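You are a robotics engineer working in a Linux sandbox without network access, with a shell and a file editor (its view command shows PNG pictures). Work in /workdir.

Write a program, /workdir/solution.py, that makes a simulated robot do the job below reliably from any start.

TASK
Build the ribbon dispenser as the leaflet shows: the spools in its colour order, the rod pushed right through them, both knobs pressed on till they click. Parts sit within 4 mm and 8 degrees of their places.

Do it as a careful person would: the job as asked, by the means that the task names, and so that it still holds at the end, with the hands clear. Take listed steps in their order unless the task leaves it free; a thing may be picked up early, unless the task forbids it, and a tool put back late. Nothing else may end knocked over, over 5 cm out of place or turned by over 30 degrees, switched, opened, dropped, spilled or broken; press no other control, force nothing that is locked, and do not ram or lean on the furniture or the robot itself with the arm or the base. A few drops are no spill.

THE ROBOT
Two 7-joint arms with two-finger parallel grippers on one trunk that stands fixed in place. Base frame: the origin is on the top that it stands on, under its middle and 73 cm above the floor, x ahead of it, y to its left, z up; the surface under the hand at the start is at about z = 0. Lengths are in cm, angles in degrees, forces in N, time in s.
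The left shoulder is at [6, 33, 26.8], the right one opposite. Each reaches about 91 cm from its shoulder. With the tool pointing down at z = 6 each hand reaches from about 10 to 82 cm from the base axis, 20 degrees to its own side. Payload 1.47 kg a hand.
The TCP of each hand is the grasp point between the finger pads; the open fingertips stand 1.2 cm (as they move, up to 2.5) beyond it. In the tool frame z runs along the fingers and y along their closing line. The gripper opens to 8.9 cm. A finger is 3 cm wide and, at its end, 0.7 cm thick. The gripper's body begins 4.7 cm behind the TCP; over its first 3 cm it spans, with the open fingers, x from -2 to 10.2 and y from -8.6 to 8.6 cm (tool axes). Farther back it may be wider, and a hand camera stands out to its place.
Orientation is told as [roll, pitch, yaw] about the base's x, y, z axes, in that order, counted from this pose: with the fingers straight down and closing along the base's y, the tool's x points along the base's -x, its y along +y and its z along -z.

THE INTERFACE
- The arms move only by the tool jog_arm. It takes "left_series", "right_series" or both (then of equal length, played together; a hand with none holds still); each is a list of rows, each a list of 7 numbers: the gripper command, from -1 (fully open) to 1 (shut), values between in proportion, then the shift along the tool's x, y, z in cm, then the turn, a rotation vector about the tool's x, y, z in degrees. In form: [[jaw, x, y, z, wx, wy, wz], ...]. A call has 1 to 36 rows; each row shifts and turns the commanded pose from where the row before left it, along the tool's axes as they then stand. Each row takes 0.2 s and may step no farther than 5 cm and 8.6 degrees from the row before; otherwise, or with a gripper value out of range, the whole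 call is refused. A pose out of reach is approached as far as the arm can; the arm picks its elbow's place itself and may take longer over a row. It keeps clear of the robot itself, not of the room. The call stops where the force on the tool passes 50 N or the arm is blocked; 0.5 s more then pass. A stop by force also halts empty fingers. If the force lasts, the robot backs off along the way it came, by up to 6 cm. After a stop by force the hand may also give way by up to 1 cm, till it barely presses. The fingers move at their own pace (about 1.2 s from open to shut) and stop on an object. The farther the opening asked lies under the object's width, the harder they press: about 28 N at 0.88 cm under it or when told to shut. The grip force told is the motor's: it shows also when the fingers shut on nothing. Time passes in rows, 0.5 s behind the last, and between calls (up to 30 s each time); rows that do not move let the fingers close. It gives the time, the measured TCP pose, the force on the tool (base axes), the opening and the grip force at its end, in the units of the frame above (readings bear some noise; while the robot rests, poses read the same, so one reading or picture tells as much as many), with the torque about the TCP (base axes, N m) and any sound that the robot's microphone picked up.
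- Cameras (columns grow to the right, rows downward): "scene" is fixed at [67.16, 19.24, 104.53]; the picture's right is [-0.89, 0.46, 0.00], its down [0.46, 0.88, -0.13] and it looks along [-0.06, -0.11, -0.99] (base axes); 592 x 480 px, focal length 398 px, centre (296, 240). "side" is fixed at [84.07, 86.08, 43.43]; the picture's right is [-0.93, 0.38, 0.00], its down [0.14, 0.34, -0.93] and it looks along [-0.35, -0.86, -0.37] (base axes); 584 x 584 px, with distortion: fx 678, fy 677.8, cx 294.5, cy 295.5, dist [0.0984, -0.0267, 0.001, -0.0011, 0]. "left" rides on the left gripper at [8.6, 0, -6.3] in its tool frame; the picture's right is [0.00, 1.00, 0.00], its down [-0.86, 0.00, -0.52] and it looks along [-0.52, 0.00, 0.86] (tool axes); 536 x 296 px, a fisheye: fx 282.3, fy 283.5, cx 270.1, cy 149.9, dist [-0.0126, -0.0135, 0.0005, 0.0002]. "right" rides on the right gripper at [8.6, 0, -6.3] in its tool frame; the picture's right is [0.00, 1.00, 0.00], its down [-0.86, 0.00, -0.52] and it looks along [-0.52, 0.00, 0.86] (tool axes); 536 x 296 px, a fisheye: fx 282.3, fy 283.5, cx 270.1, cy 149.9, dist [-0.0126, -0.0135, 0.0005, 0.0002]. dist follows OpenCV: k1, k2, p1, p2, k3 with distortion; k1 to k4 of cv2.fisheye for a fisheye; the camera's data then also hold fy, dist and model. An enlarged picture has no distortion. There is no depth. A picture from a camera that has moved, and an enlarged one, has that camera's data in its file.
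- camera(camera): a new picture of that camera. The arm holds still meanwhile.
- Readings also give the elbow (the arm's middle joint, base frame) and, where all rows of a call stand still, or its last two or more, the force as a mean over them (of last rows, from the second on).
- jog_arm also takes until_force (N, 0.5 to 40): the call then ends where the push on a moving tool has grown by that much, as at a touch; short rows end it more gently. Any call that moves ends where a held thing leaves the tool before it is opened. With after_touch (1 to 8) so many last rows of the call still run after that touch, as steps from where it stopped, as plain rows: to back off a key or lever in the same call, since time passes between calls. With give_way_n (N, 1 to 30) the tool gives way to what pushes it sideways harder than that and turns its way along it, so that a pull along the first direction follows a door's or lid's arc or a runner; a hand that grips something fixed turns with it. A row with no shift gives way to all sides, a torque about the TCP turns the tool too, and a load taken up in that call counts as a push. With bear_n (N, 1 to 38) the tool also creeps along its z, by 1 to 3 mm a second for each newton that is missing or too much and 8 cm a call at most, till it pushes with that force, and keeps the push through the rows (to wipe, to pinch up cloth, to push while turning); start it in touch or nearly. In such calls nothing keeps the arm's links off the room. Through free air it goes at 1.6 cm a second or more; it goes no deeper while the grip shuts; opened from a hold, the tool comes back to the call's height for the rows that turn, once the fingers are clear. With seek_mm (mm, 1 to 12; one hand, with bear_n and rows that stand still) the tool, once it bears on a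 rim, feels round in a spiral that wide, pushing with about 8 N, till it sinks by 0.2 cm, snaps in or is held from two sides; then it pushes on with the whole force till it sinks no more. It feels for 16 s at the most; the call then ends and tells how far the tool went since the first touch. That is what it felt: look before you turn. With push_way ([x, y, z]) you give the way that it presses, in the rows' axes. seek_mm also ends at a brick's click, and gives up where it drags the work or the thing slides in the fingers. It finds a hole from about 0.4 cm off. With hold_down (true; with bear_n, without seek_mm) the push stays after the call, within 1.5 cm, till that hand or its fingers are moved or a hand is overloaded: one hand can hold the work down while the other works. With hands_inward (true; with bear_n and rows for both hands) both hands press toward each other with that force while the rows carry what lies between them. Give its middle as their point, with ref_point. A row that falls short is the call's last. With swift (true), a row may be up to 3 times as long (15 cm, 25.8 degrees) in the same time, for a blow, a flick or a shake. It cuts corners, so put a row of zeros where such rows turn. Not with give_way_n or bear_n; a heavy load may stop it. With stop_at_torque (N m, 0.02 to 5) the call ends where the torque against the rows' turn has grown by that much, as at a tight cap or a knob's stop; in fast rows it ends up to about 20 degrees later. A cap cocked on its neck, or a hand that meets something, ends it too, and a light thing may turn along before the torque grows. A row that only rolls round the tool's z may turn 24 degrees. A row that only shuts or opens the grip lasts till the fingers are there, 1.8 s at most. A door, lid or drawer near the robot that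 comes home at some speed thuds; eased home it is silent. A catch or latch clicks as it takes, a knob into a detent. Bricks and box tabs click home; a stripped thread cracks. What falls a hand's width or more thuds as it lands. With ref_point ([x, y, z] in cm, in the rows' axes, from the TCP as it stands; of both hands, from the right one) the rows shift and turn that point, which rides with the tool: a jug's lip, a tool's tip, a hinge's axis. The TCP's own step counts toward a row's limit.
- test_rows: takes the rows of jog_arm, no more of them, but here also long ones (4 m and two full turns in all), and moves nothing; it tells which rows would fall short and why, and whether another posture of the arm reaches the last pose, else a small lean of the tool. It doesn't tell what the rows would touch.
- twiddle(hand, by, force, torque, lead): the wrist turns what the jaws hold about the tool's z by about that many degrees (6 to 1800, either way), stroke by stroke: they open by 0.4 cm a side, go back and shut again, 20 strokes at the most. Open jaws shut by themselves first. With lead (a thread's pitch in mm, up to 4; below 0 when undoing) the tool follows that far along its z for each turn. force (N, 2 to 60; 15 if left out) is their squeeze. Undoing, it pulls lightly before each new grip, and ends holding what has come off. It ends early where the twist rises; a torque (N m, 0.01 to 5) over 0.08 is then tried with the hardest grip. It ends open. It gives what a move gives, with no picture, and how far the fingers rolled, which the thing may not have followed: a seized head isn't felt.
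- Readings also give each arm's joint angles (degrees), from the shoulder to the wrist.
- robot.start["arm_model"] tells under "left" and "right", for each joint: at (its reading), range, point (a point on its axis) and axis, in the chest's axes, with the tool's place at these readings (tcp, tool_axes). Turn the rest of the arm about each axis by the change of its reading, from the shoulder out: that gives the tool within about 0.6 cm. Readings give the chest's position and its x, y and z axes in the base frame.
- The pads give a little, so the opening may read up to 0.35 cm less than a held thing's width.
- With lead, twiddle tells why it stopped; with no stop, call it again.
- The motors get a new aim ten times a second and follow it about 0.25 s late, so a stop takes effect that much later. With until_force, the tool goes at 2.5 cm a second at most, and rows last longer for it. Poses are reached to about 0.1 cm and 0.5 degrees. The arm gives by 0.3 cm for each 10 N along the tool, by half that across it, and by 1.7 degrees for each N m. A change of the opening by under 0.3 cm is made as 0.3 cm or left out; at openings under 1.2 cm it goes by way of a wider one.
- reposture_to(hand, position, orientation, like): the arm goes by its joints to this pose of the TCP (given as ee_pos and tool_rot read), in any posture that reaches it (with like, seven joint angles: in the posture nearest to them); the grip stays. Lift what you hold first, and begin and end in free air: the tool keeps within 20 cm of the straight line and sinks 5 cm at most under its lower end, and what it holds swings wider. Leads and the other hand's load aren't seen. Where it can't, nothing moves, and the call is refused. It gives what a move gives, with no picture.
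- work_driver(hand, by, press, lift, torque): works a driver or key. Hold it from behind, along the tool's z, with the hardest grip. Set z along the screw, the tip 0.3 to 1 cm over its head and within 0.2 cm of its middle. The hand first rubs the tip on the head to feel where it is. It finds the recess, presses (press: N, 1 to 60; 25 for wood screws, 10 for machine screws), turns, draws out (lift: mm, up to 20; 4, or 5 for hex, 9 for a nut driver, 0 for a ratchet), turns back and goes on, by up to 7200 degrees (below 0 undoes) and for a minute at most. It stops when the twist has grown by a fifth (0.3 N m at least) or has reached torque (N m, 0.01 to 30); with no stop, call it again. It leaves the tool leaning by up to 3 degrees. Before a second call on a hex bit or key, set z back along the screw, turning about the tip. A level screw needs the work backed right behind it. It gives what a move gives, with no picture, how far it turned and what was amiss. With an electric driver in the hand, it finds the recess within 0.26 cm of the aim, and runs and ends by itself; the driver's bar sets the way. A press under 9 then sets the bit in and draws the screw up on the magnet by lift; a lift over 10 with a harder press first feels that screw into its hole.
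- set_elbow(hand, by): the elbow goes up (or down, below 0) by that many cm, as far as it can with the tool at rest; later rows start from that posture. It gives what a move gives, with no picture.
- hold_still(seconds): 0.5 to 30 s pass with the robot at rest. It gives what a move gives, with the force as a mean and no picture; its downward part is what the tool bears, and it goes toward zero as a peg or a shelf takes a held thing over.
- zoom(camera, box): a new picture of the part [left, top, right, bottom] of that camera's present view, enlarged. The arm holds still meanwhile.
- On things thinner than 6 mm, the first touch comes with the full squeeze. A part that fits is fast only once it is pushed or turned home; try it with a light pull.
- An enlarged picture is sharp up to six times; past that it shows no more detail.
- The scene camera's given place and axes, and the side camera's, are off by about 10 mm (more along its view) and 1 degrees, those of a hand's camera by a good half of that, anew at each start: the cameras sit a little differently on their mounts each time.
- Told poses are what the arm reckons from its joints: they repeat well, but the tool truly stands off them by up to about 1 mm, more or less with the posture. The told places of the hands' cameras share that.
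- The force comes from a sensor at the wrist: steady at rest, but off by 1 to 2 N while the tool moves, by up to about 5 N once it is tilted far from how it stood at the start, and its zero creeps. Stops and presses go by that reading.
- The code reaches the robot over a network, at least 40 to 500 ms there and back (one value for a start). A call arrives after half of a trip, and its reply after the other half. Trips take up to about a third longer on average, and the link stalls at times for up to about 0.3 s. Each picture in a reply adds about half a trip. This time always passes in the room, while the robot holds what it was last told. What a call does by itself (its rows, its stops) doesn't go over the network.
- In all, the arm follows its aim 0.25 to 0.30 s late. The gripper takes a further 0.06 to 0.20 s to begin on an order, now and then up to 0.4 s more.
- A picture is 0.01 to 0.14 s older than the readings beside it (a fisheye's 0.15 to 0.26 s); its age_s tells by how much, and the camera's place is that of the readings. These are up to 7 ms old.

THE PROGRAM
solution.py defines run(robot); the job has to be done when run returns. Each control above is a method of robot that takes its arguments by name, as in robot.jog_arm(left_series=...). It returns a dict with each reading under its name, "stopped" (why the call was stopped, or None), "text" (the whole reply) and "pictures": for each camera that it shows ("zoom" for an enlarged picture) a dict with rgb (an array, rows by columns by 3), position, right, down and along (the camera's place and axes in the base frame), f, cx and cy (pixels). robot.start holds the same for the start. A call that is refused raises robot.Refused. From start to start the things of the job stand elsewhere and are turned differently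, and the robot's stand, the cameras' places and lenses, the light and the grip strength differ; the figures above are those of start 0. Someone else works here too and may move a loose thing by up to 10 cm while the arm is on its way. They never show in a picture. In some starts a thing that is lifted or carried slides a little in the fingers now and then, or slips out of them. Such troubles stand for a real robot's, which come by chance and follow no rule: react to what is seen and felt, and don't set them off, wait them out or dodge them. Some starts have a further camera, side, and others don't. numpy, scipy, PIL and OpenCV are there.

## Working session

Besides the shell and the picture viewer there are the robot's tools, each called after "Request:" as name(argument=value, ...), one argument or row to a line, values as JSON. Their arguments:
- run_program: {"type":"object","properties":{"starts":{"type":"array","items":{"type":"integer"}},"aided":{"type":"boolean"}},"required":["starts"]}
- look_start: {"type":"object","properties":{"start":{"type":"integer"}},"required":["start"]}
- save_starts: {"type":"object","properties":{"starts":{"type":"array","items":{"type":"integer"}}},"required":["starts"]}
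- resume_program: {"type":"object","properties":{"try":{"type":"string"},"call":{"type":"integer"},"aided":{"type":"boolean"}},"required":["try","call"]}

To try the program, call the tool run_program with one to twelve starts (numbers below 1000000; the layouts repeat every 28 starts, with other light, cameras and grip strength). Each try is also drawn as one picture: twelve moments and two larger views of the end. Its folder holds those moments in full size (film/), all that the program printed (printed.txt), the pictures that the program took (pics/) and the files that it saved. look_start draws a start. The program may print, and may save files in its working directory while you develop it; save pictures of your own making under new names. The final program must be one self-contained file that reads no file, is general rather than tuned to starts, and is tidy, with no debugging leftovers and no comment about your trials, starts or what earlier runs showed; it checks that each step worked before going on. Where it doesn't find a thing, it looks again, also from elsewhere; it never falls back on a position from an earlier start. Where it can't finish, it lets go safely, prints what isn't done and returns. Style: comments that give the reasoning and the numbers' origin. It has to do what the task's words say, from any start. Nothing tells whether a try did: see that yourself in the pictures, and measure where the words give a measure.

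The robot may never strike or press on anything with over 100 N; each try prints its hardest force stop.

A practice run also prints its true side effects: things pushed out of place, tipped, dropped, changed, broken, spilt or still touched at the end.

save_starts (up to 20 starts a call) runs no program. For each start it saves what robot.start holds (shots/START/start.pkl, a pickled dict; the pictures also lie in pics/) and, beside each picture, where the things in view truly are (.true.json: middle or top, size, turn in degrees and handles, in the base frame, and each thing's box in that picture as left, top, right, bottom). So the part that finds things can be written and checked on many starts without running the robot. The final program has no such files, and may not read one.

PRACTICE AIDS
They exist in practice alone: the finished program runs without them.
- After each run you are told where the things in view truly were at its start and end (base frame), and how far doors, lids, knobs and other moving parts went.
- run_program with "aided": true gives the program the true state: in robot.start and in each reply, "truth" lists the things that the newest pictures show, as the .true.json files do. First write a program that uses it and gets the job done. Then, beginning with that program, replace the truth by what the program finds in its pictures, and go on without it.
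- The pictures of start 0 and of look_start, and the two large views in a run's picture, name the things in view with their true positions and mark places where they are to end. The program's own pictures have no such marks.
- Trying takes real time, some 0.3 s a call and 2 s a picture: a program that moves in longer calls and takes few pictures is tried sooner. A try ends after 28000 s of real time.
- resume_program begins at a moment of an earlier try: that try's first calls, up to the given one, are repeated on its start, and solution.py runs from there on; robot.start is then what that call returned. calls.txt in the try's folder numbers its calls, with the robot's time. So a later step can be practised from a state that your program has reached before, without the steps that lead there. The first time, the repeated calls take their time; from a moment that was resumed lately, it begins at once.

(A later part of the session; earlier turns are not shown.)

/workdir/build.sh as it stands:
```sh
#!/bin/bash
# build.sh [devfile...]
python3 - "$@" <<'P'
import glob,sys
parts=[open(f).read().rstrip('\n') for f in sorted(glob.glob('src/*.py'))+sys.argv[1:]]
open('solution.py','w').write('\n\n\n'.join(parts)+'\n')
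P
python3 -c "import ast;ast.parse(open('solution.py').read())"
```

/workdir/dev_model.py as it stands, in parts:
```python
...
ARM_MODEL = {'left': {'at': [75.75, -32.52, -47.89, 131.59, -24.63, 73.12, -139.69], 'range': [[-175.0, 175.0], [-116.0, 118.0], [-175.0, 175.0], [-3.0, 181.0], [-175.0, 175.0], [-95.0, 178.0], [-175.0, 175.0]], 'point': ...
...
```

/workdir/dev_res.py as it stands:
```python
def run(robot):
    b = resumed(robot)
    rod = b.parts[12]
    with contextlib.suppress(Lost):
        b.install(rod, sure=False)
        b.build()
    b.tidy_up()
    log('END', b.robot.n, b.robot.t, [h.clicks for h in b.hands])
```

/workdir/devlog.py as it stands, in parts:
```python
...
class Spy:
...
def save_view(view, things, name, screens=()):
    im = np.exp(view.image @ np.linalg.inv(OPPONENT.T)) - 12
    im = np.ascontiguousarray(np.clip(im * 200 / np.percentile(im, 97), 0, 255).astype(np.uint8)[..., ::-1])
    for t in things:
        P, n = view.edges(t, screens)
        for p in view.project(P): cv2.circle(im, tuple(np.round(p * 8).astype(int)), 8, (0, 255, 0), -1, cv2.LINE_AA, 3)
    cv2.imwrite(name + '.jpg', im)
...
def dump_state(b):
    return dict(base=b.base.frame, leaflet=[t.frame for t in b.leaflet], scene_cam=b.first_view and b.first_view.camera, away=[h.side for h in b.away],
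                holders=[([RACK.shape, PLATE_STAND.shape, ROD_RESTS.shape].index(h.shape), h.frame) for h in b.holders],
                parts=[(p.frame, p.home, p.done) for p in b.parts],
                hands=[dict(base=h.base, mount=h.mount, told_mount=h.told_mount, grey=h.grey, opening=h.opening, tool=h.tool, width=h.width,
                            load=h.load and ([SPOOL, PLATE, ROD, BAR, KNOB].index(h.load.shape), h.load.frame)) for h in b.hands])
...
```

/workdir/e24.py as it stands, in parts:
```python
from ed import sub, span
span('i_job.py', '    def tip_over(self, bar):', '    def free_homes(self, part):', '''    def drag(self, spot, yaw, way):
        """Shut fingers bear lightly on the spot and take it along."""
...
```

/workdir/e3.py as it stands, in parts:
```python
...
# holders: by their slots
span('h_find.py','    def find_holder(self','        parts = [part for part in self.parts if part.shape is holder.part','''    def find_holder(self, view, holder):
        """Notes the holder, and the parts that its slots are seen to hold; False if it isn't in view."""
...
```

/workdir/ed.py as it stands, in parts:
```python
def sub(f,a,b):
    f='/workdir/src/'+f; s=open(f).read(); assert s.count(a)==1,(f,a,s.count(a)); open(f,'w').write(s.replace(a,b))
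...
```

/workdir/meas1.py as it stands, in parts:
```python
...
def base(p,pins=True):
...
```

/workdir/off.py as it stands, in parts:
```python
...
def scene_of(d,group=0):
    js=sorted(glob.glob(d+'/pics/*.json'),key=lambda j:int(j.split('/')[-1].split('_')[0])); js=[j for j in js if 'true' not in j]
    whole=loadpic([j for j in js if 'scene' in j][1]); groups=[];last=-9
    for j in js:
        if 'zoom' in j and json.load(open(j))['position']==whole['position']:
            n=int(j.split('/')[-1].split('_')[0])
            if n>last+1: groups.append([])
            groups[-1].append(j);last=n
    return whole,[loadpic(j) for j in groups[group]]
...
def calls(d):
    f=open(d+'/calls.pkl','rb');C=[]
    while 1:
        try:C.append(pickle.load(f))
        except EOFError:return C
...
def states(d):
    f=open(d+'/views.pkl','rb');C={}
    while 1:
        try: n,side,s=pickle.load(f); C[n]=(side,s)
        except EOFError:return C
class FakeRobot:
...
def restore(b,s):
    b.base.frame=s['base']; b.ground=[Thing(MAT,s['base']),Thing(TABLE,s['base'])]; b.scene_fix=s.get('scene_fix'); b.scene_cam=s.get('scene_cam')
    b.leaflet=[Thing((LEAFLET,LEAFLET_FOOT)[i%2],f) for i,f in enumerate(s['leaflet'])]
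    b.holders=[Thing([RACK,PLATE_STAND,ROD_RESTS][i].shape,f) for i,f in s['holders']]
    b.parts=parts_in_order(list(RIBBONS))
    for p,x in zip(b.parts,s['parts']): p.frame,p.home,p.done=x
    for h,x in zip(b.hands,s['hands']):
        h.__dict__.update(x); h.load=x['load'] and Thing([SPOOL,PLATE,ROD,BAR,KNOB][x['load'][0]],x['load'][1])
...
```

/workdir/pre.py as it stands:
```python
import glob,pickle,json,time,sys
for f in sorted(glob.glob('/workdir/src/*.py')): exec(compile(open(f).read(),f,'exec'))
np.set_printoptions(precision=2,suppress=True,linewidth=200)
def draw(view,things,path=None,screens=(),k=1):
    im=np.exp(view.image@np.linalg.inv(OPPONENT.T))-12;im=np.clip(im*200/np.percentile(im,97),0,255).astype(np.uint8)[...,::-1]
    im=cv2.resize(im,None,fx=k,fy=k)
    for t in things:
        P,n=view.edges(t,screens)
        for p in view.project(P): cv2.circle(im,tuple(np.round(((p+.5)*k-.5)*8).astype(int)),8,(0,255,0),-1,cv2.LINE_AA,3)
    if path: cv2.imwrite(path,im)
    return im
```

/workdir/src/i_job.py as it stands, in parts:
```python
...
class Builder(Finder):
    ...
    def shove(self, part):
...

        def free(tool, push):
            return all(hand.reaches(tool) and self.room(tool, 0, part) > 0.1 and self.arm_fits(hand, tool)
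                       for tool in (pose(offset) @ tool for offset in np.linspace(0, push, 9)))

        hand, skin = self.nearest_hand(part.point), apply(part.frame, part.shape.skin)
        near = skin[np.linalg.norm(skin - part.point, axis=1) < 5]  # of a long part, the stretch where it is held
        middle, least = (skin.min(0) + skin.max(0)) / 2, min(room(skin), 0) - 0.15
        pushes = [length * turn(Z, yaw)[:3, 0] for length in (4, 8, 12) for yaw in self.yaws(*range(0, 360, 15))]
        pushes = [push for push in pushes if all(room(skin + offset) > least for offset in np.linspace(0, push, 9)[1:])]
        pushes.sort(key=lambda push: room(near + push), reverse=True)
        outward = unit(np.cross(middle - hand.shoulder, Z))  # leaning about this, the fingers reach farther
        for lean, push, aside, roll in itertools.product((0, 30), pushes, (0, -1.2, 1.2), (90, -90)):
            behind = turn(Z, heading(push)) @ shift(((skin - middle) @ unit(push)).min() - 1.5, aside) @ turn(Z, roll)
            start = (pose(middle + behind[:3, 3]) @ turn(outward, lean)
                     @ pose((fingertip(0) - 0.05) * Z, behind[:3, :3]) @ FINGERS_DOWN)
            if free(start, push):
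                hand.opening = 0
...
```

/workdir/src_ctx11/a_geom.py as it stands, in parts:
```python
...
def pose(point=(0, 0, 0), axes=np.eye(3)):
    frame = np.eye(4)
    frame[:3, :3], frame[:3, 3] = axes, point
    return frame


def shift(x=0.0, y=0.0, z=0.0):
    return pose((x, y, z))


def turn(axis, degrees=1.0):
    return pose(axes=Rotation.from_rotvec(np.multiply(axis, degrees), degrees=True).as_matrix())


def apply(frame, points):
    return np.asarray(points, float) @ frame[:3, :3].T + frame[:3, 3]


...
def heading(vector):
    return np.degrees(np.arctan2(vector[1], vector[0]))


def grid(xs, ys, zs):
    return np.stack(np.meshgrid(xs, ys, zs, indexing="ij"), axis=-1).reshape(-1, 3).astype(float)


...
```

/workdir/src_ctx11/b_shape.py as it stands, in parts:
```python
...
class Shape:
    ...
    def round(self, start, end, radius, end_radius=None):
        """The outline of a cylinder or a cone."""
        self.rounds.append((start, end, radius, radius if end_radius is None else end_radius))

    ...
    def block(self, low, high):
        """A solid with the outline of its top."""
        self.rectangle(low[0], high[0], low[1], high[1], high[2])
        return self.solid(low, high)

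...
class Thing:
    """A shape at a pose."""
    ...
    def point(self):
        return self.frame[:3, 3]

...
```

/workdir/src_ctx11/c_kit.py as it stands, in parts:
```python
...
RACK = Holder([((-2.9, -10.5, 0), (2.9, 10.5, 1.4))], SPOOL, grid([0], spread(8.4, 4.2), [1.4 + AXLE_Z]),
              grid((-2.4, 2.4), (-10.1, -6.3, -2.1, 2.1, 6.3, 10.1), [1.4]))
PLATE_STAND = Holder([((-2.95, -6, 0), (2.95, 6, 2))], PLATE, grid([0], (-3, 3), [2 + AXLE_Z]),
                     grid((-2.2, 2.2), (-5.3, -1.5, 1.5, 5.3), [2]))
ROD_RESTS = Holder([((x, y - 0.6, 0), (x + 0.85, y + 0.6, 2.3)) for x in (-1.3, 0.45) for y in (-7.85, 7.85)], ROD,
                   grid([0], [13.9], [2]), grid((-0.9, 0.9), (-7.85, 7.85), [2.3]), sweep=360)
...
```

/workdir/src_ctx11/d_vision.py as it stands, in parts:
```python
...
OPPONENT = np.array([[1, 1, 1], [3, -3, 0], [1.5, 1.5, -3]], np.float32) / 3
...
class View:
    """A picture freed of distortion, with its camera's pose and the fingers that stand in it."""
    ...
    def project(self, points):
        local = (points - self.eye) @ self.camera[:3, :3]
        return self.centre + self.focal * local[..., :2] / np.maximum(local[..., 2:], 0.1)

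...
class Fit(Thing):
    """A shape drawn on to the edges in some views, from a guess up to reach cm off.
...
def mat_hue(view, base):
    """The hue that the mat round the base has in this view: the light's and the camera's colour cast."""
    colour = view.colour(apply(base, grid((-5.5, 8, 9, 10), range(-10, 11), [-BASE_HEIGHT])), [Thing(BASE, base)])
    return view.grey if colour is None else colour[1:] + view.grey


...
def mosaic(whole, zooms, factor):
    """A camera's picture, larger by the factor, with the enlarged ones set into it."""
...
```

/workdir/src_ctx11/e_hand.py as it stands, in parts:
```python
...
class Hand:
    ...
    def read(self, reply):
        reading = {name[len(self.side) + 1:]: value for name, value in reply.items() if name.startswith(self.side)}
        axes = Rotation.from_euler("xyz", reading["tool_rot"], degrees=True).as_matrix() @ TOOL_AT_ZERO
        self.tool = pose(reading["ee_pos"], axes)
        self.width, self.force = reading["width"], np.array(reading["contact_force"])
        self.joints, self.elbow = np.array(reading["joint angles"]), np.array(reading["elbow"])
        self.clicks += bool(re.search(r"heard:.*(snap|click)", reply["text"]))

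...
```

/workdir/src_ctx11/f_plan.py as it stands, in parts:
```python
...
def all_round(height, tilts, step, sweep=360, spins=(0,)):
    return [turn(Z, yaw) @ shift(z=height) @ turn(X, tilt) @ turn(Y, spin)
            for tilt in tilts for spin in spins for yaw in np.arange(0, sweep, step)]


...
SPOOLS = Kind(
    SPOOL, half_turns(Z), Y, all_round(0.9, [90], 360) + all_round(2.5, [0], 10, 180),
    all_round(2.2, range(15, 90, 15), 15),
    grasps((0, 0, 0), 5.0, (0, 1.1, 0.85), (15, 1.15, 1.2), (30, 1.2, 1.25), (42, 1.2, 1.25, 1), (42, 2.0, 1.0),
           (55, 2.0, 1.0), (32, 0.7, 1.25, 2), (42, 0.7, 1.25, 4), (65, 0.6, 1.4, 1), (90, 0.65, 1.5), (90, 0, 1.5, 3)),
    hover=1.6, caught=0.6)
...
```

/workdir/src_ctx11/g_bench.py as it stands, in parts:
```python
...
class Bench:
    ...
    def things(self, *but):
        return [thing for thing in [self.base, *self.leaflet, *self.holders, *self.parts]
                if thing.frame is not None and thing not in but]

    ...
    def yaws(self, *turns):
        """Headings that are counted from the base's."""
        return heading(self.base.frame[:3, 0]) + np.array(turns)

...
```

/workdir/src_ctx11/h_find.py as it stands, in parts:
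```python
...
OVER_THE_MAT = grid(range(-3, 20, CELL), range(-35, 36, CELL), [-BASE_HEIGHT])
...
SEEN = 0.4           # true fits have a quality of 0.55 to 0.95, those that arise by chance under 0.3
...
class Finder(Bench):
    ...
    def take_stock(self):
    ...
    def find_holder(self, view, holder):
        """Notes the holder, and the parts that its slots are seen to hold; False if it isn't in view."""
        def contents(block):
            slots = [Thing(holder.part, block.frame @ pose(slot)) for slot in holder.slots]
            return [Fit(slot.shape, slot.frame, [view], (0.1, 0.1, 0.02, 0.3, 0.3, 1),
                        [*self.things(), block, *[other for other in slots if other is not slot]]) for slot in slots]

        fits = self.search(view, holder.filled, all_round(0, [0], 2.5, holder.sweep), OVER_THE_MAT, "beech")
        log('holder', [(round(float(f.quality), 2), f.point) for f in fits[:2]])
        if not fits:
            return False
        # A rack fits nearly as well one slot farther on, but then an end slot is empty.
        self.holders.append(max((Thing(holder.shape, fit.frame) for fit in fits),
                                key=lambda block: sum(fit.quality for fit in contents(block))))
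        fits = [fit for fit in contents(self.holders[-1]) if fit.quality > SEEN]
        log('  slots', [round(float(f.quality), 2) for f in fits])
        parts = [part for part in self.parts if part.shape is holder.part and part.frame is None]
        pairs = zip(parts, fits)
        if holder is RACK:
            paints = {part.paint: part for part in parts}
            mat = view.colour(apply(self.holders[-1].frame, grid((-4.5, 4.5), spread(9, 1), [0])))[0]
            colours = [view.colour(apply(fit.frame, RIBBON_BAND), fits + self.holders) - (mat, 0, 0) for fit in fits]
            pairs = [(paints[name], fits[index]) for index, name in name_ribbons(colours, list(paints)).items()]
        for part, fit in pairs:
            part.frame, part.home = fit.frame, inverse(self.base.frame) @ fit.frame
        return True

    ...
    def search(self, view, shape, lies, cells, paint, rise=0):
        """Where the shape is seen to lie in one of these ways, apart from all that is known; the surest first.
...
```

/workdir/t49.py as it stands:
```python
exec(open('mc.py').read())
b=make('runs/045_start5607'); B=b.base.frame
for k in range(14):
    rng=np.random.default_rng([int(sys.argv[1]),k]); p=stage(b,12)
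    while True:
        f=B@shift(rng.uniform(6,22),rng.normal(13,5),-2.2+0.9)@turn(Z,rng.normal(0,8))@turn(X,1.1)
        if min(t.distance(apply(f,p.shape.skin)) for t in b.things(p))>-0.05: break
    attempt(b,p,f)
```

```bash
cd /workdir && python3 - <<'E'
from ed import sub
sub('i_job.py',"""        pushes = [length * turn(Z, yaw)[:3, 0] for length in (4, 8, 12) for yaw in self.yaws(*range(0, 360, 15))]
""","""        yaws = [*self.yaws(*range(0, 360, 15)), heading(part.frame[:3, 1]), heading(-part.frame[:3, 1])]
        pushes = [length * turn(Z, yaw)[:3, 0] for length in (4, 8, 12) for yaw in yaws]
""")
E
./build.sh devlog.py dev_model.py dev_res.py; sed -i 's/for k in range(14)/for k in eval(sys.argv[2])/' t49.py; python3 t49.py 1 "[4]" | cut -c1-200; tail -2 b.txt | cut -c1-200
```

```text
rod [22.2 -9.5 -1.5] [ 5.  1. -0.] LOST 't be put in its place shove3 !no grasp for the rod w shove3 !no grasp for the rod w shove3 !no grasp for the rod w shove11 !no grasp for the rod w shove3 !no g
rod [15.2  3.3 -1.5] [ 3.  1. -0.] ok l1/0 2sTraceback (most recent call last):
  File "/workdir/t49.py", line 1, in <module>
    exec(open('mc.py').read())
    ~~~~^^^^^^^^^^^^^^^^^^^^^^
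  File "<string>", line 103, in <module>
  File "<string>", line 10, in make
  File "<string>", line 56, in states
FileNotFoundError: [Errno 2] No such file or directory: '1/views.pkl'
```

Request:
resume_program(
  try="045_start5607",
  call=822,
)

```text
start 5607: the program ran to its end; ended at 1972 s after 352 calls; force stops 0; side effects: none; picture: runs/046_start5607/film.png
truly, at the start (base frame, cm): dispenser end plate middle [44.0, -32.0, 4.7], turned 90.0 degrees; dispenser end plate middle [44.0, -26.0, 4.7], turned 90.0 degrees; red ribbon spool middle [57.2, -24.8, 4.0], turned 90.0 degrees; orange ribbon spool middle [57.3, 25.0, 4.0], turned 90.0 degrees; yellow ribbon spool middle [57.2, -33.2, 4.0], turned 90.0 degrees; green ribbon spool middle [57.3, 16.6, 4.0], turned 90.0 degrees; teal ribbon spool middle [57.2, -20.6, 4.0], turned 90.0 degrees; blue ribbon spool middle [57.3, 33.4, 4.0], turned 90.0 degrees; purple ribbon spool middle [57.2, -37.4, 4.0], turned 90.0 degrees; pink ribbon spool middle [57.3, 29.2, 4.0], turned 90.0 degrees; white ribbon spool middle [57.2, -29.0, 4.0], turned 90.0 degrees; black ribbon spool middle [57.3, 20.8, 4.0], turned 90.0 degrees; dispenser rod middle [53.9, -2.1, 3.1], turned 90.0 degrees; ribbon guide bar middle [60.0, -2.0, 1.6], turned 90.0 degrees; push-on knob middle [48.0, 20.0, 2.0], turned 90.0 degrees; push-on knob middle [48.0, 27.0, 2.0], turned 90.0 degrees
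truly, at the end (base frame, cm): dispenser end plate middle [41.1, -14.9, 4.9], turned 90.0 degrees; dispenser end plate middle [41.0, 10.7, 4.9], turned 90.0 degrees; red ribbon spool middle [41.1, -12.7, 4.8], turned 90.0 degrees; orange ribbon spool middle [41.1, -10.4, 4.8], turned 90.0 degrees; yellow ribbon spool middle [41.2, -7.9, 4.8], turned 90.0 degrees; green ribbon spool middle [41.1, -5.6, 4.8], turned 90.0 degrees; teal ribbon spool middle [41.0, -3.3, 4.8], turned 90.0 degrees; blue ribbon spool middle [40.9, -0.8, 4.8], turned 90.0 degrees; purple ribbon spool middle [41.1, 1.4, 4.8], turned 90.0 degrees; pink ribbon spool middle [41.1, 3.8, 4.8], turned 90.0 degrees; white ribbon spool middle [40.9, 6.2, 4.8], turned 90.0 degrees; black ribbon spool middle [41.0, 8.5, 4.8], turned 90.0 degrees; dispenser rod middle [56.8, -0.7, 1.8], turned 95.0 degrees; ribbon guide bar middle [60.1, -2.0, 1.6], turned 91.0 degrees; push-on knob middle [48.0, 20.0, 2.0], turned 90.0 degrees; push-on knob middle [48.0, 27.0, 2.0], turned 90.0 degrees
rod: no grasp for the rod where it lay
rod: the fingers met something on the way to the rod
rod: the fingers met something on the way to the rod
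rod: the fingers met something on the way to the rod
rod: the fingers met something on the way to the rod
rod: the fingers met something on the way to the rod
rod: the fingers met something on the way to the rod
```

```bash
cd /workdir && grep -vE "inspect|repostured|colours" runs/046_start5607/log.txt | cut -c1-170 | head -60; ls runs/046_start5607/pics | wc -l; grep -n -i "aid\|replay" runs/046_start5607/calls.txt | head
```

```text
== rod 0 call 17 t 1414.8
survey 0.72 [-0.12 -0.07 -0.01  0.   -0.    0.09]
leaflet 0.82 [21.2  -0.75 13.49]
  ends 0.83 [0.4, 0.51]
examine rod 0.83 [16.06 11.34 -1.36  1.04  0.04  4.83]
 base 0.86 626 [-0.01 -0.03  0.02] 0.86 [-0.01 -0.03  0.01]
 off rod 16.12 -2.82
 on top -0.04 [-0.3  0.1  0.5]
 dragged [-2.16  3.56  0.14] [-2.01  3.46  0.  ] [ 0.4 -1.2  2.6]
MISHAP no grasp for the rod where it lay 57
== rod 1 call 58 t 1504.5
survey 0.72 [-0.11 -0.04 -0.01  0.    0.    0.07]
leaflet 0.82 [21.2  -0.75 13.5 ]
  ends 0.43 [0.4, 0.36]
  search [0.5, 0.69, 0.35, 0.35, 0.24, 0.22, 0.48, 0.47]
  ends 0.81 [0.41, 0.48]
examine rod 0.81 [14.7  13.98 -1.33  1.16  0.04  4.71]
 base 0.86 644 [0.   0.01 0.02] 0.86 [0.   0.02 0.03]
 off rod 14.68 -2.79
plan rod left 4.65 (([ 1.15,  0.1 , -0.  ]), (-63.987842908006826)) (([ 0.,  0., -0.]), (-60.06635944552961)) 1290 11
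measure rod 0.86 [55.64 11.91  2.03] [-0.14 -0.07  0.    0.01  0.    0.04]
 at True [ 0.04 -0.17 -0.95  0.4  -0.03  0.05] [-0.9  0.2  1.9]
MISHAP the fingers met something on the way to the rod 119
== rod 2 call 120 t 1608.7
survey 0.72 [-0.11 -0.06 -0.01  0.   -0.    0.05]
leaflet 0.82 [21.2  -0.75 13.5 ]
  ends 0.81 [0.38, 0.48]
examine rod 0.81 [14.69 13.98 -1.35  1.11  0.04  4.68]
 base 0.86 636 [-0.01 -0.   -0.01] 0.86 [-0.01 -0.   -0.02]
 off rod 14.67 -2.81
plan rod left 4.65 (([ 1.1 ,  0.09, -0.  ]), (-64.00947635524824)) (([-0., -0.,  0.]), (-60.065568825850704)) 1290 11
measure rod 0.85 [55.64 11.93  2.01] [-0.12 -0.05  0.    0.01  0.    0.1 ]
 at True [ 0.1  -0.34 -0.95  0.9   0.02 -0.13] [-1.1 -0.2  1.9]
MISHAP the fingers met something on the way to the rod 165
== rod 3 call 166 t 1680.6
survey 0.72 [-0.1  -0.06 -0.01  0.   -0.    0.06]
leaflet 0.83 [21.2  -0.75 13.5 ]
  ends 0.82 [0.42, 0.47]
examine rod 0.82 [14.71 13.97 -1.33  1.09  0.04  4.7 ]
 base 0.86 636 [0.   0.01 0.01] 0.86 [0.   0.01 0.  ]
 off rod 14.69 -2.8
plan rod left 4.65 (([ 1.09,  0.09, -0.  ]), (-63.99524198261682)) (([-0., -0.,  0.]), (-60.06693740713014)) 1290 11
measure rod 0.86 [55.64 11.94  2.03] [-0.14 -0.04  0.    0.01  0.    0.07]
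 at True [ 0.04 -0.49 -0.89  1.1   0.1   0.07] [-1.1  0.3  1.6]
MISHAP the fingers met something on the way to the rod 211
== rod 4 call 212 t 1754.6
survey 0.72 [-0.1  -0.07 -0.01  0.   -0.    0.04]
leaflet 0.83 [21.2  -0.75 13.5 ]
  ends 0.81 [0.38, 0.48]
examine rod 0.81 [14.69 13.96 -1.34  1.06  0.04  4.71]
 base 0.86 638 [-0.01 -0.   -0.02] 0.86 [-0.01 -0.   -0.02]
 off rod 14.67 -2.81
plan rod left 4.64 (([ 1.06,  0.09, -0.  ]), (-63.97666499697547)) (([-0., -0.,  0.]), (-60.074029904412015)) 1290 11
measure rod 0.86 [55.64 11.94  2.02] [-0.11 -0.02  0.    0.01  0.    0.11]
 at True [-0.03 -0.39 -0.92  1.    0.27  0.  ] [-1.   0.3  1.5]
MISHAP the fingers met something on the way to the rod 257
== rod 5 call 258 t 1826.7
survey 0.72 [-0.09 -0.06 -0.01  0.   -0.    0.05]
leaflet 0.83 [21.2  -0.75 13.5 ]
  ends 0.82 [0.4, 0.49]
268
```

```bash
cd /workdir && python3 - <<'E'
exec(open('off.py').read())
d='runs/046_start5607'
for n,name,k,r in calls(d):
    if 110<=n<=122:
        print(n,name,{a:(len(b) if isinstance(b,list) else b) for a,b in k.items()}, r.get('left_ee_pos'), r.get('left_tool_rot'), r.get('left_width'), r.get('left_contact_force'), r.get('left_joint angles'), r.get('left_elbow'), r.get('stopped'))
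E
ls runs/046_start5607/pics | grep -v json | sed -n 28,50p | tr '\n' ' '; cat pic.py; ls runs/046_start5607/film
```

```text
111 jog_arm {'left_series': 7} [44.71, 7.52, 15.74] [0.1, 0.2, -144.9] 8.88 [0.0, -0.1, 0.2] [44.3, 3.6, -11.0, 125.0, 0.7, 51.3, 67.9] [11.71, 28.8, 55.71] None
112 hold_still {'seconds': 0.5} [44.71, 7.49, 15.73] [0.0, 0.2, -145.0] 8.88 [0.0, 0.1, 0.2] [44.3, 3.7, -11.0, 124.9, 0.7, 51.3, 67.9] [11.71, 28.8, 55.71] None
114 jog_arm {'left_series': 9} [50.24, 10.53, 12.37] [-0.7, -0.3, 155.0] 3.0 [-0.1, 0.0, 0.3] [35.2, 12.8, -8.4, 119.3, 1.6, 48.4, 1.0] [15.9, 27.0, 54.18] None
115 jog_arm {'left_series': 9} [55.65, 13.66, 8.88] [-0.1, -1.1, 94.9] 3.0 [-0.1, 0.0, 0.0] [25.6, 22.2, -4.3, 112.1, 0.9, 46.2, -64.2] [20.51, 26.51, 52.03] None
116 hold_still {'seconds': 0.5} [55.65, 13.65, 8.9] [-0.1, -1.1, 94.9] 3.0 [0.1, -0.1, 0.2] [25.6, 22.2, -4.3, 112.1, 0.9, 46.2, -64.1] [20.51, 26.51, 52.03] None
118 jog_arm {'left_series': 9, 'until_force': 6} [55.61, 13.7, 4.87] [-0.4, -1.0, 94.9] 3.0 [-0.4, 0.6, 4.9] [25.2, 26.3, -3.8, 113.6, 1.0, 40.2, -64.0] [22.11, 25.8, 50.8] None
119 jog_arm {'left_series': 5, 'until_force': 6} [55.65, 13.72, 4.87] [-0.4, -1.2, 94.9] 2.96 [-0.9, 0.2, 1.9] [25.2, 26.4, -3.8, 113.4, 0.7, 40.5, -63.8] [22.22, 25.8, 50.7] stopped in row 5 (left hand): the force on the tool changed by as much as was asked; the commanded pose now lies on the row's line, as far along as the tool got
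120 jog_arm {'left_series': 5} [55.54, 13.62, 8.79] [0.3, -1.4, 94.9] 3.0 [-0.3, 0.1, 0.0] [25.1, 22.4, -3.6, 111.8, 0.4, 46.8, -63.6] [20.69, 26.51, 51.88] None
121 jog_arm {'left_series': 9} [51.77, 31.85, 23.47] [-0.4, -0.9, 137.6] 3.0 [-0.2, 0.2, 0.1] [16.2, -2.1, -14.1, 118.0, -1.5, 64.5, -39.7] [10.2, 33.11, 56.3] None
122 jog_arm {'left_series': 8} [48.03, 50.08, 37.94] [0.2, -0.1, -179.9] 3.0 [0.0, 0.2, 0.1] [3.5, -4.3, -24.3, 96.4, -1.6, 87.6, -20.7] [8.7, 34.99, 56.39] None
1064_zoom.png 1068_zoom.png 1072_zoom.png 1076_zoom.png 1085_zoom.png 1088_zoom.png 1091_zoom.png 1095_zoom.png 1101_scene.png 1102_zoom.png 1103_zoom.png 1104_zoom.png 1105_zoom.png 1106_zoom.png 1107_zoom.png 1108_zoom.png 1109_zoom.png 1110_zoom.png 1114_zoom.png 1118_zoom.png 1123_zoom.png 1131_zoom.png 1134_zoom.png # pic.py DIR CALL -> picture file of that call
import sys,glob
def pic(d,call):
    n=sum(1 for l in open(d+'/calls.txt') if l.split()[0].isdigit() and int(l.split()[0])<=call and l.split()[3] in('zoom','camera'))
    fs=sorted((f for f in glob.glob(d+'/pics/*.png') if not f.split('/')[-1].startswith('000_')),key=lambda f:int(f.split('/')[-1].split('_')[0]))
    return fs[n-1]
if __name__=='__main__': print(*[pic(sys.argv[1],int(c)) for c in sys.argv[2:]])
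00_0s.png
01_51s.png
02_95s.png
03_220s.png
04_368s.png
05_568s.png
06_785s.png
07_970s.png
08_1195s.png
09_1493s.png
10_1686s.png
11_1972s.png
```

```bash
cd /workdir && sed -n 1,75p runs/045_start5607/log.txt | grep -vE "repostured| view" | cut -c1-220; for d in runs/04[15]_* runs/03[3-9]_* runs/040_*; do [ -f $d/log.txt ] && grep -E "^  slots" $d/log.txt | head -2 | awk -v d=$d '{n=gsub(/,/,",")+1; printf "%s %d %s\n", d, n, $0}' | awk '$2!=5'; done
```

```text
calib left [-0.599, -0.294, -1.546, -0.119, 0.217, -0.266, 41.03, -2.0, -0.003] 3.27 [0.79, 0.91, 0.9, 0.91, 0.92, 0.88]
align 0.88 [ 0.63  2.34 -0.7   1.03  0.33 -1.07]
leaflet 0.83 [20.56 -1.86 13.43]
calib right [-0.347, -0.023, 0.017, -0.548, 0.123, 0.515, 41.137, -1.979, -0.003] 3.36 [0.76, 0.86, 0.9, 0.88, 0.8, 0.82]
  search [0.7, 0.49, 0.64, 0.56, 0.55, 0.57, 0.54, 0.54]
holder [(0.7, ([ 57.25, -28.9 ,   1.16])), (0.64, ([ 57.29, -28.9 ,   1.16]))]
  slots [0.85, 0.85, 0.68, 0.84, 0.74]
  search [0.49, 0.55, 0.54, 0.53, 0.34, 0.38, 0.42, 0.41]
holder [(0.55, ([57.19, 24.88,  1.16])), (0.54, ([57.21, 29.2 ,  1.16]))]
  slots [0.77, 0.79, 0.76, 0.85]
  search [0.73, 0.73, 0.36, 0.39, 0.32, 0.3, 0.27, 0.24]
holder [(0.73, ([ 43.99, -28.9 ,   1.16])), (0.73, ([ 43.98, -28.9 ,   1.16]))]
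  slots [0.62, 0.61]
  search [0.64, 0.55, 0.29, 0.23, 0.3, 0.2, 0.2, 0.19]
holder [(0.64, ([53.93, -3.15,  1.16])), (0.55, ([53.93, -3.14,  1.16]))]
  slots [0.69]
  search [0.96, 0.96, 0.36, 0.35, 0.2, 0.19, 0.54, 0.22]
loose guide bar 0.96 [59.92 -2.    1.66]
  search [0.95, 0.94, 0.24, 0.44, 0.0, 0.0]
loose first knob 0.95 [47.95 19.99  1.16]
  search [0.94, 0.24, 0.44, 0.0, 0.0]
loose second knob 0.94 [47.94 27.    1.16]
== red spool 0 call 118 t 155.5
 off red spool 20.13 -0.79
plan red spool right 5.23 (([ 0.12, -0.  ,  0.  ]), (80.12809583554235)) (([ 0., -0.,  0.]), (59.37519317613206)) 15054 2
measure red spool 0.84 [ 57.29 -24.79   4.07] [ 0.12 -0.04  0.01 -0.06 -0.    0.27]
 at False [ 0.02 -0.    0.1  -0.2   0.13  0.08] [-0.4 -0.1 -0.1]
 grip 4.97 [ 0.1 -0.1  0.1]
 load 0.14 [-0.03 -0.02 -0.   -0.    0.15  0.01] 4.91
 slid 0.87 [ 0.   -0.01 -0.68 -0.   -0.1   0.02]
 base 0.79 583 [-0.01 -0.03  0.  ] 0.78 [-0.01 -0.03  0.  ]
 hover [-0.02  0.01  0.   -0.1   0.07  0.03]
 down True 0.14 [ 0.01 -0.01 -0.14 -0.1   0.07  0.03] [ 0.2 -0.4  0.2]
measure red spool 0.81 [ 41.16 -12.6    4.9 ] [ 0.04  0.03  0.04 -0.02 -0.   -0.08]
 off red spool 0.05 0.04
== orange spool 0 call 138 t 215.9
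 off orange spool 38.73 -0.81
plan orange spool left 6.1 (([ 0.15, -0.  ,  0.  ]), (98.40546054108904)) (([ 0., -0.,  0.]), (140.67186954594297)) 11449 2
measure orange spool 0.87 [57.2  25.06  4.04] [-0.01  0.09 -0.01 -0.2   0.    0.06]
 at False [ 0.04 -0.05  0.03  0.    0.25 -0.02] [-0.3  0.2  0. ]
 grip 4.97 [1.1 0.4 1.2]
 load 0.83 [ 0.   -0.04  0.    0.   -0.58 -0.01] 4.97
 base 0.84 516 [0.02 0.03 0.  ] 0.84 [0.02 0.03 0.  ]
 hover [-0.03 -0.04  0.01  0.   -0.04 -0.1 ]
 down True 0.07 [-0.   -0.02 -0.07  0.   -0.04 -0.1 ] [-0.3  0.5  0.6]
measure orange spool 0.89 [ 41.06 -10.29   4.79] [ 0.03 -0.04  0.02 -0.05 -0.    0.16]
 off orange spool 0.1 -0.06
== yellow spool 0 call 162 t 259.0
 off yellow spool 29.91 -0.81
plan yellow spool right 5.33 (([ 0.1, -0. ,  0. ]), (89.18981248194422)) (([ 0., -0.,  0.]), (54.00690107924507)) 13843 2
measure yellow spool 0.85 [ 57.3  -33.22   4.07] [ 0.14 -0.11  0.01 -0.01 -0.    0.51]
 at False [-0.01 -0.01  0.05  0.   -0.09 -0.18] [ 0.2 -0.1 -0.1]
 grip 4.97 [0.3 0.  0.1]
   #174 jog_arm stopped in row 16 (right hand): the held thing left the tool; the commanded pose is now the measured one
MISHAP the right arm fell short: stopped in row 16 (right hand): the held thing left the tool; the commanded pose is now the measured one 174
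== yellow spool 1 call 176 t 288.3
survey 0.81 [-0.09 -0.04  0.    0.    0.    0.02]
leaflet 0.83 [20.54 -1.89 13.4 ]
examine yellow spool 0.15 [  8.36 -17.76   8.32  -0.18  20.43 177.98]
   colours [([4.32, 0.15, 0.09]), ([4.53, 0.  , 0.  ]), ([4.43, 0.05, 0.11])]
runs/045_start5607 4   slots [0.77, 0.79, 0.76, 0.85]
```

```bash
cd /workdir; grep -n "== green" -A14 runs/045_start5607/log.txt | grep -v repost | cut -c1-160 | head -24; grep -nE " (camera|zoom)" runs/045_start5607/calls.txt | head -5; cat devlog.py | head -60
```

```text
115:== green spool 0 call 308 t 503.7
117-survey 0.77 [-0.06 -0.05 -0.    0.    0.    0.03]
118-leaflet 0.83 [20.58 -1.94 13.49]
119-  search [0.02, -0.0, 0.01, 0.01, -0.01, 0.0, 0.0, 0.0]
120-  search [0.09, 0.07, 0.03, 0.03, 0.0, 0.0, 0.0]
121-  search [0.26, 0.42, 0.42, 0.37, 0.34, 0.36, 0.25, 0.33]
122-examine green spool 0.05 [  0.75 -75.15  -0.68  29.58   3.56  15.88]
123-   colours [([3.98, 0.73, 0.35]), ([4.12, 0.73, 0.34]), ([4.03, 0.74, 0.36])]
124-examine green spool 0.08 [  -0.75  -70.97   -1.12    8.98  -15.43 -119.61]
125-   colours [([4.63, 0.09, 0.18]), ([4.66, 0.09, 0.18]), ([4.69, 0.1 , 0.2 ])]
128-examine green spool 0.25 [ 0.16 -4.2   1.5  -0.12 -0.    0.13]
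129-   colours [([4.24, 0.19, 0.17]), ([4.07, 0.17, 0.22]), ([4.05, 0.17, 0.35])]
1:1 0.1 s camera
2:2 0.3 s camera
9:9 14.9 s camera
10:10 15.1 s zoom
11:11 15.3 s zoom
import pickle, time, traceback
np.set_printoptions(suppress=True, precision=2, linewidth=250)
_LOG = open('log.txt', 'w')
def log(*a):
    print(*[round(float(x), 2) if isinstance(x, (float, np.floating)) else 'STOP' if 'changed by as much' in str(x) else str(x).replace('np.float64', '').replace('array', '') for x in a], file=_LOG, flush=True)
class Spy:
    def __init__(s, robot):
        s.r = robot; s.start = robot.start; s.Refused = robot.Refused; s.n = 0; s.truth = None; s.t = 0; s.pics = 0; s.wall = {}; s.f = open('calls.pkl', 'wb'); s.t0 = time.time()
    def __getattr__(s, name):
        f = getattr(s.r, name)
        def call(**k):
            t0 = time.time(); r = f(**k); s.n += 1; s.t = r.get('t', s.t)
            s.wall[name] = s.wall.get(name, 0) + time.time() - t0
            if r.get('truth'): s.truth = r['truth']
            if r.get('pictures'): s.pics += 1
            else:
                pickle.dump((s.n, name, k, {a: b for a, b in r.items() if a not in ('pictures', 'truth')}), s.f); s.f.flush()
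                extra = [l for l in r['text'].split('\n') if l.strip() and not any(l.startswith(p) for p in ('t:', 'left_', 'right_', 'chest', 'truth', 'left joints allow', 'right joints allow', 'hardest press', 'stops so far')) and 'changed by as much' not in l]
                if extra: log('   #%d' % s.n, name, ' / '.join(extra)[:300])
            return r
        return call
def save_view(view, things, name, screens=()):
    im = np.exp(view.image @ np.linalg.inv(OPPONENT.T)) - 12
    im = np.ascontiguousarray(np.clip(im * 200 / np.percentile(im, 97), 0, 255).astype(np.uint8)[..., ::-1])
    for t in things:
        P, n = view.edges(t, screens)
        for p in view.project(P): cv2.circle(im, tuple(np.round(p * 8).astype(int)), 8, (0, 255, 0), -1, cv2.LINE_AA, 3)
    cv2.imwrite(name + '.jpg', im)
_B = []
_init0 = Builder.__init__
def _init(self, robot):
    _init0(self, robot); _B.append(self)
Builder.__init__ = _init
_VF = open('views.pkl', 'wb')
def dump_state(b):
    return dict(base=b.base.frame, leaflet=[t.frame for t in b.leaflet], scene_cam=b.first_view and b.first_view.camera, away=[h.side for h in b.away],
                holders=[([RACK.shape, PLATE_STAND.shape, ROD_RESTS.shape].index(h.shape), h.frame) for h in b.holders],
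                parts=[(p.frame, p.home, p.done) for p in b.parts],
                hands=[dict(base=h.base, mount=h.mount, told_mount=h.told_mount, grey=h.grey, opening=h.opening, tool=h.tool, width=h.width,
                            load=h.load and ([SPOOL, PLATE, ROD, BAR, KNOB].index(h.load.shape), h.load.frame)) for h in b.hands])
_look0 = Hand.look
def _look(self, points=None):
    v = _look0(self, points)
    pickle.dump((self.robot.n, self.side, dump_state(_B[0])), _VF); _VF.flush()
    return v
Hand.look = _look
```

```bash
cd /workdir && cat > dev_x.py <<'E'
def run(robot):
    robot = Spy(robot); robot.start = dict(robot.hold_still(seconds=0.5), arm_model=ARM_MODEL); b = Builder(robot)
    b.take_stock()
    v = b.first_view
    pickle.dump((dump_state(b), v), open('first.pkl', 'wb'))
    save_view(v, b.holders + [p for p in b.parts if p.frame is not None], 'stock')
E
./build.sh devlog.py dev_model.py dev_x.py
```

```text
(no output)
```

Request:
resume_program(
  try="045_start5607",
  call=1,
)

```text
start 5607: the program crashed; ended at 155 s after 119 calls; force stops 0; side effects: none; picture: runs/047_start5607/film.png
truly, at the start (base frame, cm): dispenser end plate middle [44.0, -32.0, 4.7], turned 90.0 degrees; dispenser end plate middle [44.0, -26.0, 4.7], turned 90.0 degrees; red ribbon spool middle [57.2, -24.8, 4.0], turned 90.0 degrees; orange ribbon spool middle [57.3, 25.0, 4.0], turned 90.0 degrees; yellow ribbon spool middle [57.2, -33.2, 4.0], turned 90.0 degrees; green ribbon spool middle [57.3, 16.6, 4.0], turned 90.0 degrees; teal ribbon spool middle [57.2, -20.6, 4.0], turned 90.0 degrees; blue ribbon spool middle [57.3, 33.4, 4.0], turned 90.0 degrees; purple ribbon spool middle [57.2, -37.4, 4.0], turned 90.0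 degrees; pink ribbon spool middle [57.3, 29.2, 4.0], turned 90.0 degrees; white ribbon spool middle [57.2, -29.0, 4.0], turned 90.0 degrees; black ribbon spool middle [57.3, 20.8, 4.0], turned 90.0 degrees; dispenser rod middle [53.9, -2.1, 3.1], turned 90.0 degrees; ribbon guide bar middle [60.0, -2.0, 1.6], turned 90.0 degrees; push-on knob middle [48.0, 20.0, 2.0], turned 90.0 degrees; push-on knob middle [48.0, 27.0, 2.0], turned 90.0 degrees
truly, at the end (base frame, cm): dispenser end plate middle [44.0, -32.0, 4.7], turned 90.0 degrees; dispenser end plate middle [44.0, -26.0, 4.7], turned 90.0 degrees; red ribbon spool middle [57.2, -24.8, 4.0], turned 90.0 degrees; orange ribbon spool middle [57.3, 25.0, 4.0], turned 90.0 degrees; yellow ribbon spool middle [57.2, -33.2, 4.0], turned 90.0 degrees; green ribbon spool middle [57.3, 16.6, 4.0], turned 90.0 degrees; teal ribbon spool middle [57.2, -20.6, 4.0], turned 90.0 degrees; blue ribbon spool middle [57.3, 33.4, 4.0], turned 90.0 degrees; purple ribbon spool middle [57.2, -37.4, 4.0], turned 90.0 degrees; pink ribbon spool middle [57.3, 29.2, 4.0], turned 90.0 degrees; white ribbon spool middle [57.2, -29.0, 4.0], turned 90.0 degrees; black ribbon spool middle [57.3, 20.8, 4.0], turned 90.0 degrees; dispenser rod middle [53.9, -2.1, 3.1], turned 90.0 degrees; ribbon guide bar middle [60.0, -2.0, 1.6], turned 90.0 degrees; push-on knob middle [48.0, 20.0, 2.0], turned 90.0 degrees; push-on knob middle [48.0, 27.0, 2.0], turned 90.0 degrees
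Traceback (most recent call last):
  File "solution.py", line 2351, in run
    pickle.dump((dump_state(b), v), open('first.pkl', 'wb'))
    ~~~~~~~~~~~^^^^^^^^^^^^^^^^^^^^^^^^^^^^^^^^^^^^^^^^^^^^^
_pickle.PicklingError: Can't pickle <class '<run_path>.View'>: import of module '<run_path>' failed
```

```bash
cd /workdir && grep -E "holder|slots|search|align" runs/047_start5607/log.txt | cut -c1-160; cat > t50.py <<'E'
exec(open('off.py').read())
np.set_printoptions(suppress=True, precision=2, linewidth=200)
d='runs/047_start5607'
S=states('runs/045_start5607'); s=S[min(n for n in S if n>=119)][1]
b=Builder(FakeRobot(5607)); restore(b,s)
w,z=scene_of(d,0); view=View(mosaic(w,z,3),s['scene_cam']); view.grey=mat_hue(view,b.base.frame)
b.holders=b.holders[:1]
for p in b.parts:
    if p.frame is not None and (p.kind is not SPOOLS or p.point[1]>0): p.frame=None
holder=RACK
def contents(block):
    slots = [Thing(holder.part, block.frame @ pose(slot)) for slot in holder.slots]
    return [Fit(slot.shape, slot.frame, [view], (0.1, 0.1, 0.02, 0.3, 0.3, 1),[*b.things(), block, *[other for other in slots if other is not slot]]) for slot in slots]
fits = b.search(view, holder.filled, all_round(0, [0], 2.5, holder.sweep), OVER_THE_MAT, "beech")
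for f in fits: print(round(f.quality,2), f.point, heading(f.frame[:3,0]), np.array([c.quality for c in contents(Thing(holder.shape,f.frame))]))
T=Thing(holder.shape,shift(57.25,25.0,1.16)); C=contents(T); print([round(c.quality,2) for c in C])
im=np.exp(view.image@np.linalg.inv(OPPONENT.T))-12; im=np.ascontiguousarray(np.clip(im*200/np.percentile(im,97),0,255).astype(np.uint8)[...,::-1])
P=view.project(apply(T.frame,grid((-6,6),(-15,15),[0]))); lo=P.min(0).astype(int); hi=P.max(0).astype(int)
cv2.imwrite('v.png',cv2.resize(im[lo[1]:hi[1],lo[0]:hi[0]],None,fx=2,fy=2))
E
python3 t50.py
```

```text
align 0.88 [ 0.61  2.33 -0.67  1.05  0.32 -1.04]
  search [0.7, 0.66, 0.7, 0.56, 0.53, 0.57, 0.54, 0.54]
holder [(0.7, ([ 57.24, -28.9 ,   1.14])), (0.7, ([ 57.26, -28.9 ,   1.14]))]
  slots [0.83, 0.84, 0.68, 0.85, 0.84]
  search [0.66, 0.53, 0.54, 0.55, 0.48, 0.42, 0.42, 0.4]
holder [(0.66, ([57.48, 24.92,  1.14])), (0.55, ([57.37, 29.18,  1.14]))]
  slots [0.66, 0.72, 0.77, 0.69, 0.79]
  search [0.72, 0.72, 0.35, 0.36, 0.24, 0.32, 0.26, 0.31]
holder [(0.72, ([ 43.99, -28.9 ,   1.14])), (0.72, ([ 43.99, -28.9 ,   1.14]))]
  slots [0.63, 0.59]
  search [0.65, 0.55, 0.29, 0.3, 0.18, 0.19, 0.34, 0.21]
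holder [(0.65, ([53.95, -3.14,  1.14])), (0.55, ([53.95, -3.14,  1.14]))]
  slots [0.7]
  search [0.96, 0.96, 0.37, 0.33, 0.17, 0.17, 0.16, 0.36]
  search [0.95, 0.94, 0.27, 0.43, 0.0, 0.0]
  search [0.94, 0.27, 0.43, 0.0, 0.0]Traceback (most recent call last):
  File "/workdir/t50.py", line 6, in <module>
    w,z=scene_of(d,0); view=View(mosaic(w,z,3),s['scene_cam']); view.grey=mat_hue(view,b.base.frame)
        ~~~~~~~~^^^^^
  File "<string>", line 7, in scene_of
IndexError: list index out of range
```

View /workdir/v.png

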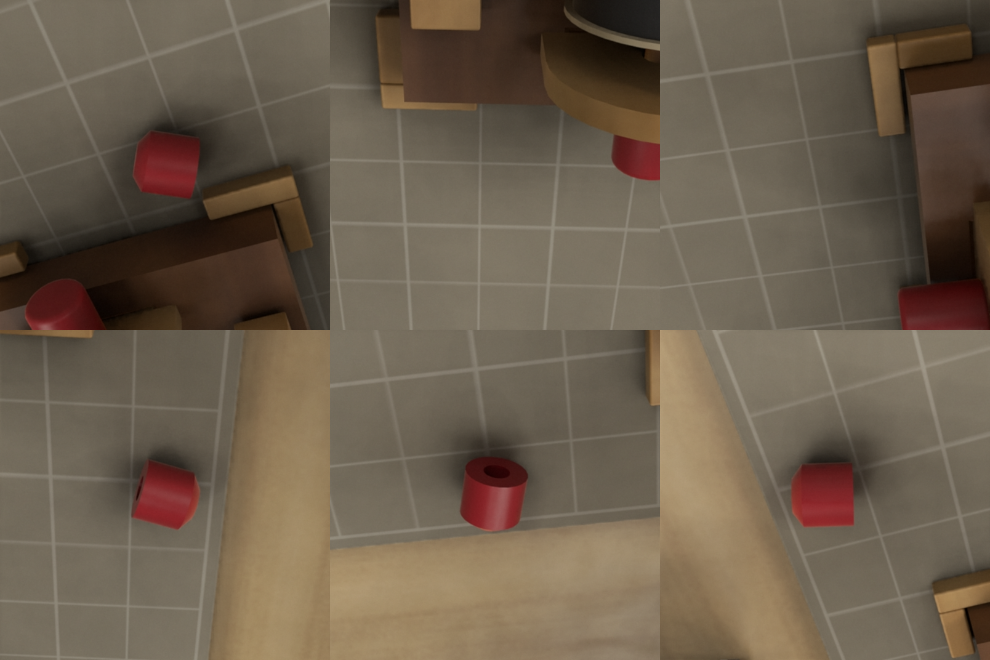

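```bash
cd /workdir && ls runs/047_start5607/pics | head -30 | tr '\n' ' '; sed -i "s/whole=loadpic(\[j for j in js if 'scene' in j\]\[1\])/whole=loadpic([j for j in js if 'scene' in j and '\/000_' not in j][0])/" off.py; python3 t50.py
```

```text
001_left.json 001_left.png 003_left.json 003_left.png 004_right.json 004_right.png 013_scene.json 013_scene.png 014_zoom.json 014_zoom.png 015_zoom.json 015_zoom.png 016_zoom.json 016_zoom.png 017_zoom.json 017_zoom.png 018_zoom.json 018_zoom.png 019_zoom.json 019_zoom.png 020_zoom.json 020_zoom.png 021_zoom.json 021_zoom.png 022_zoom.json 022_zoom.png 028_left.json 028_left.png 032_zoom.json 032_zoom.png   search [0.49, 0.55, 0.54, 0.54, 0.34, 0.37, 0.41, 0.41]
0.55 [57.19 24.88  1.16] 177.69809824818884 [0.56 0.69 0.72 0.54 0.56]
0.54 [57.21 29.2   1.16] -0.03388026416231298 [0.77 0.79 0.76 0.85 0.01]
0.54 [57.4  29.17  1.16] 179.0241677392493 [0.01 0.77 0.75 0.79 0.77]
0.49 [57.21 24.85  1.17] -0.06441032953933322 [0.49 0.45 0.52 0.58 0.62]
0.41 [57.39 33.38  1.16] 178.96097415915938 [0.01 0.   0.85 0.76 0.79]
0.41 [57.21 33.4   1.16] 0.023198737354268917 [ 0.8   0.76  0.85  0.01 -0.01]
[np.float64(0.71), np.float64(0.77), np.float64(0.8), np.float64(0.76), np.float64(0.85)]
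```

```bash
cd /workdir && python3 - <<'E'
from ed import sub
sub('h_find.py',"""        # A rack fits nearly as well one slot farther on, but then an end slot is empty.
        self.holders.append(max((Thing(holder.shape, fit.frame) for fit in fits),
                                key=lambda block: sum(fit.quality for fit in contents(block))))
""","""        # A rack fits as well one slot farther on, but then an end slot is empty: so the full slots count first.
        pitch = np.ptp(holder.slots[:2, 1])
        blocks = [Thing(holder.shape, fit.frame @ shift(y=aside)) for fit in fits for aside in {-pitch, 0, pitch}]
        self.holders.append(max(blocks, key=lambda block: sum((fit.quality > SEEN) + fit.quality
                                                              for fit in contents(block))))
""")
E
cat > t51.py <<'E'
exec(open('off.py').read())
np.set_printoptions(suppress=True, precision=2, linewidth=200)
d='runs/047_start5607'
S=states('runs/045_start5607'); s=S[min(n for n in S if n>=119)][1]
b=Builder(FakeRobot(5607)); restore(b,s)
w,z=scene_of(d,0); view=View(mosaic(w,z,3),s['scene_cam']); view.grey=mat_hue(view,b.base.frame)
b.holders=[]
for p in b.parts: p.frame=None
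for h in (RACK,RACK,PLATE_STAND,ROD_RESTS): b.find_holder(view,h); print(b.holders[-1].point)
for p in b.parts[:13]: print(p.name,p.point)
E
time python3 t51.py
python3 - <<'E'
s=open('/workdir/dev_res.py').read()
s=s.replace("    rod = b.parts[12]\n","    rod = b.parts[12]; b.holders[1].frame = shift(y=-4.2) @ b.holders[1].frame\n")
open('/workdir/dev_res.py','w').write(s)
E
./build.sh devlog.py dev_model.py dev_res.py
```

```text
  search [0.7, 0.49, 0.7, 0.56, 0.55, 0.57, 0.54, 0.54]
holder [(0.7, array([ 57.23, -28.9 ,   1.16])), (0.7, array([ 57.25, -28.9 ,   1.16]))]
  slots [0.86, 0.85, 0.68, 0.85, 0.84]
[ 57.16 -28.93   1.13]
  search [0.49, 0.55, 0.54, 0.54, 0.34, 0.37, 0.41, 0.41]
holder [(0.55, array([57.19, 24.88,  1.16])), (0.54, array([57.21, 29.2 ,  1.16]))]
  slots [0.71, 0.77, 0.79, 0.76, 0.85]
[57.21 25.    1.15]
  search [0.72, 0.72, 0.35, 0.39, 0.24, 0.32, 0.26, 0.31]
holder [(0.72, array([ 43.98, -28.9 ,   1.16])), (0.72, array([ 43.98, -28.9 ,   1.16]))]
  slots [0.63, 0.59]
[ 43.98 -28.9    1.16]
  search [0.65, 0.55, 0.28, 0.31, 0.18, 0.19, 0.16, 0.21]
holder [(0.65, array([53.93, -3.15,  1.16])), (0.55, array([53.93, -3.14,  1.16]))]
  slots [0.7]
[53.93 -3.15  1.16]
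red spool [ 57.16 -24.75   4.05]
orange spool [57.22 24.99  4.05]
yellow spool [ 57.16 -33.13   4.01]
green spool [57.21 16.58  4.03]
teal spool [ 57.17 -20.57   4.07]
blue spool [57.21 33.4   4.07]
purple spool [ 57.15 -37.31   3.99]
pink spool [57.22 29.19  4.06]
white spool [ 57.16 -28.94   4.03]
black spool [57.21 20.79  4.04]
first end plate [ 43.95 -31.9    4.65]
second end plate [ 43.95 -25.92   4.67]
rod [53.9  10.7   3.16]
real	0m57.534s
user	0m59.642s
sys	0m0.304s
```

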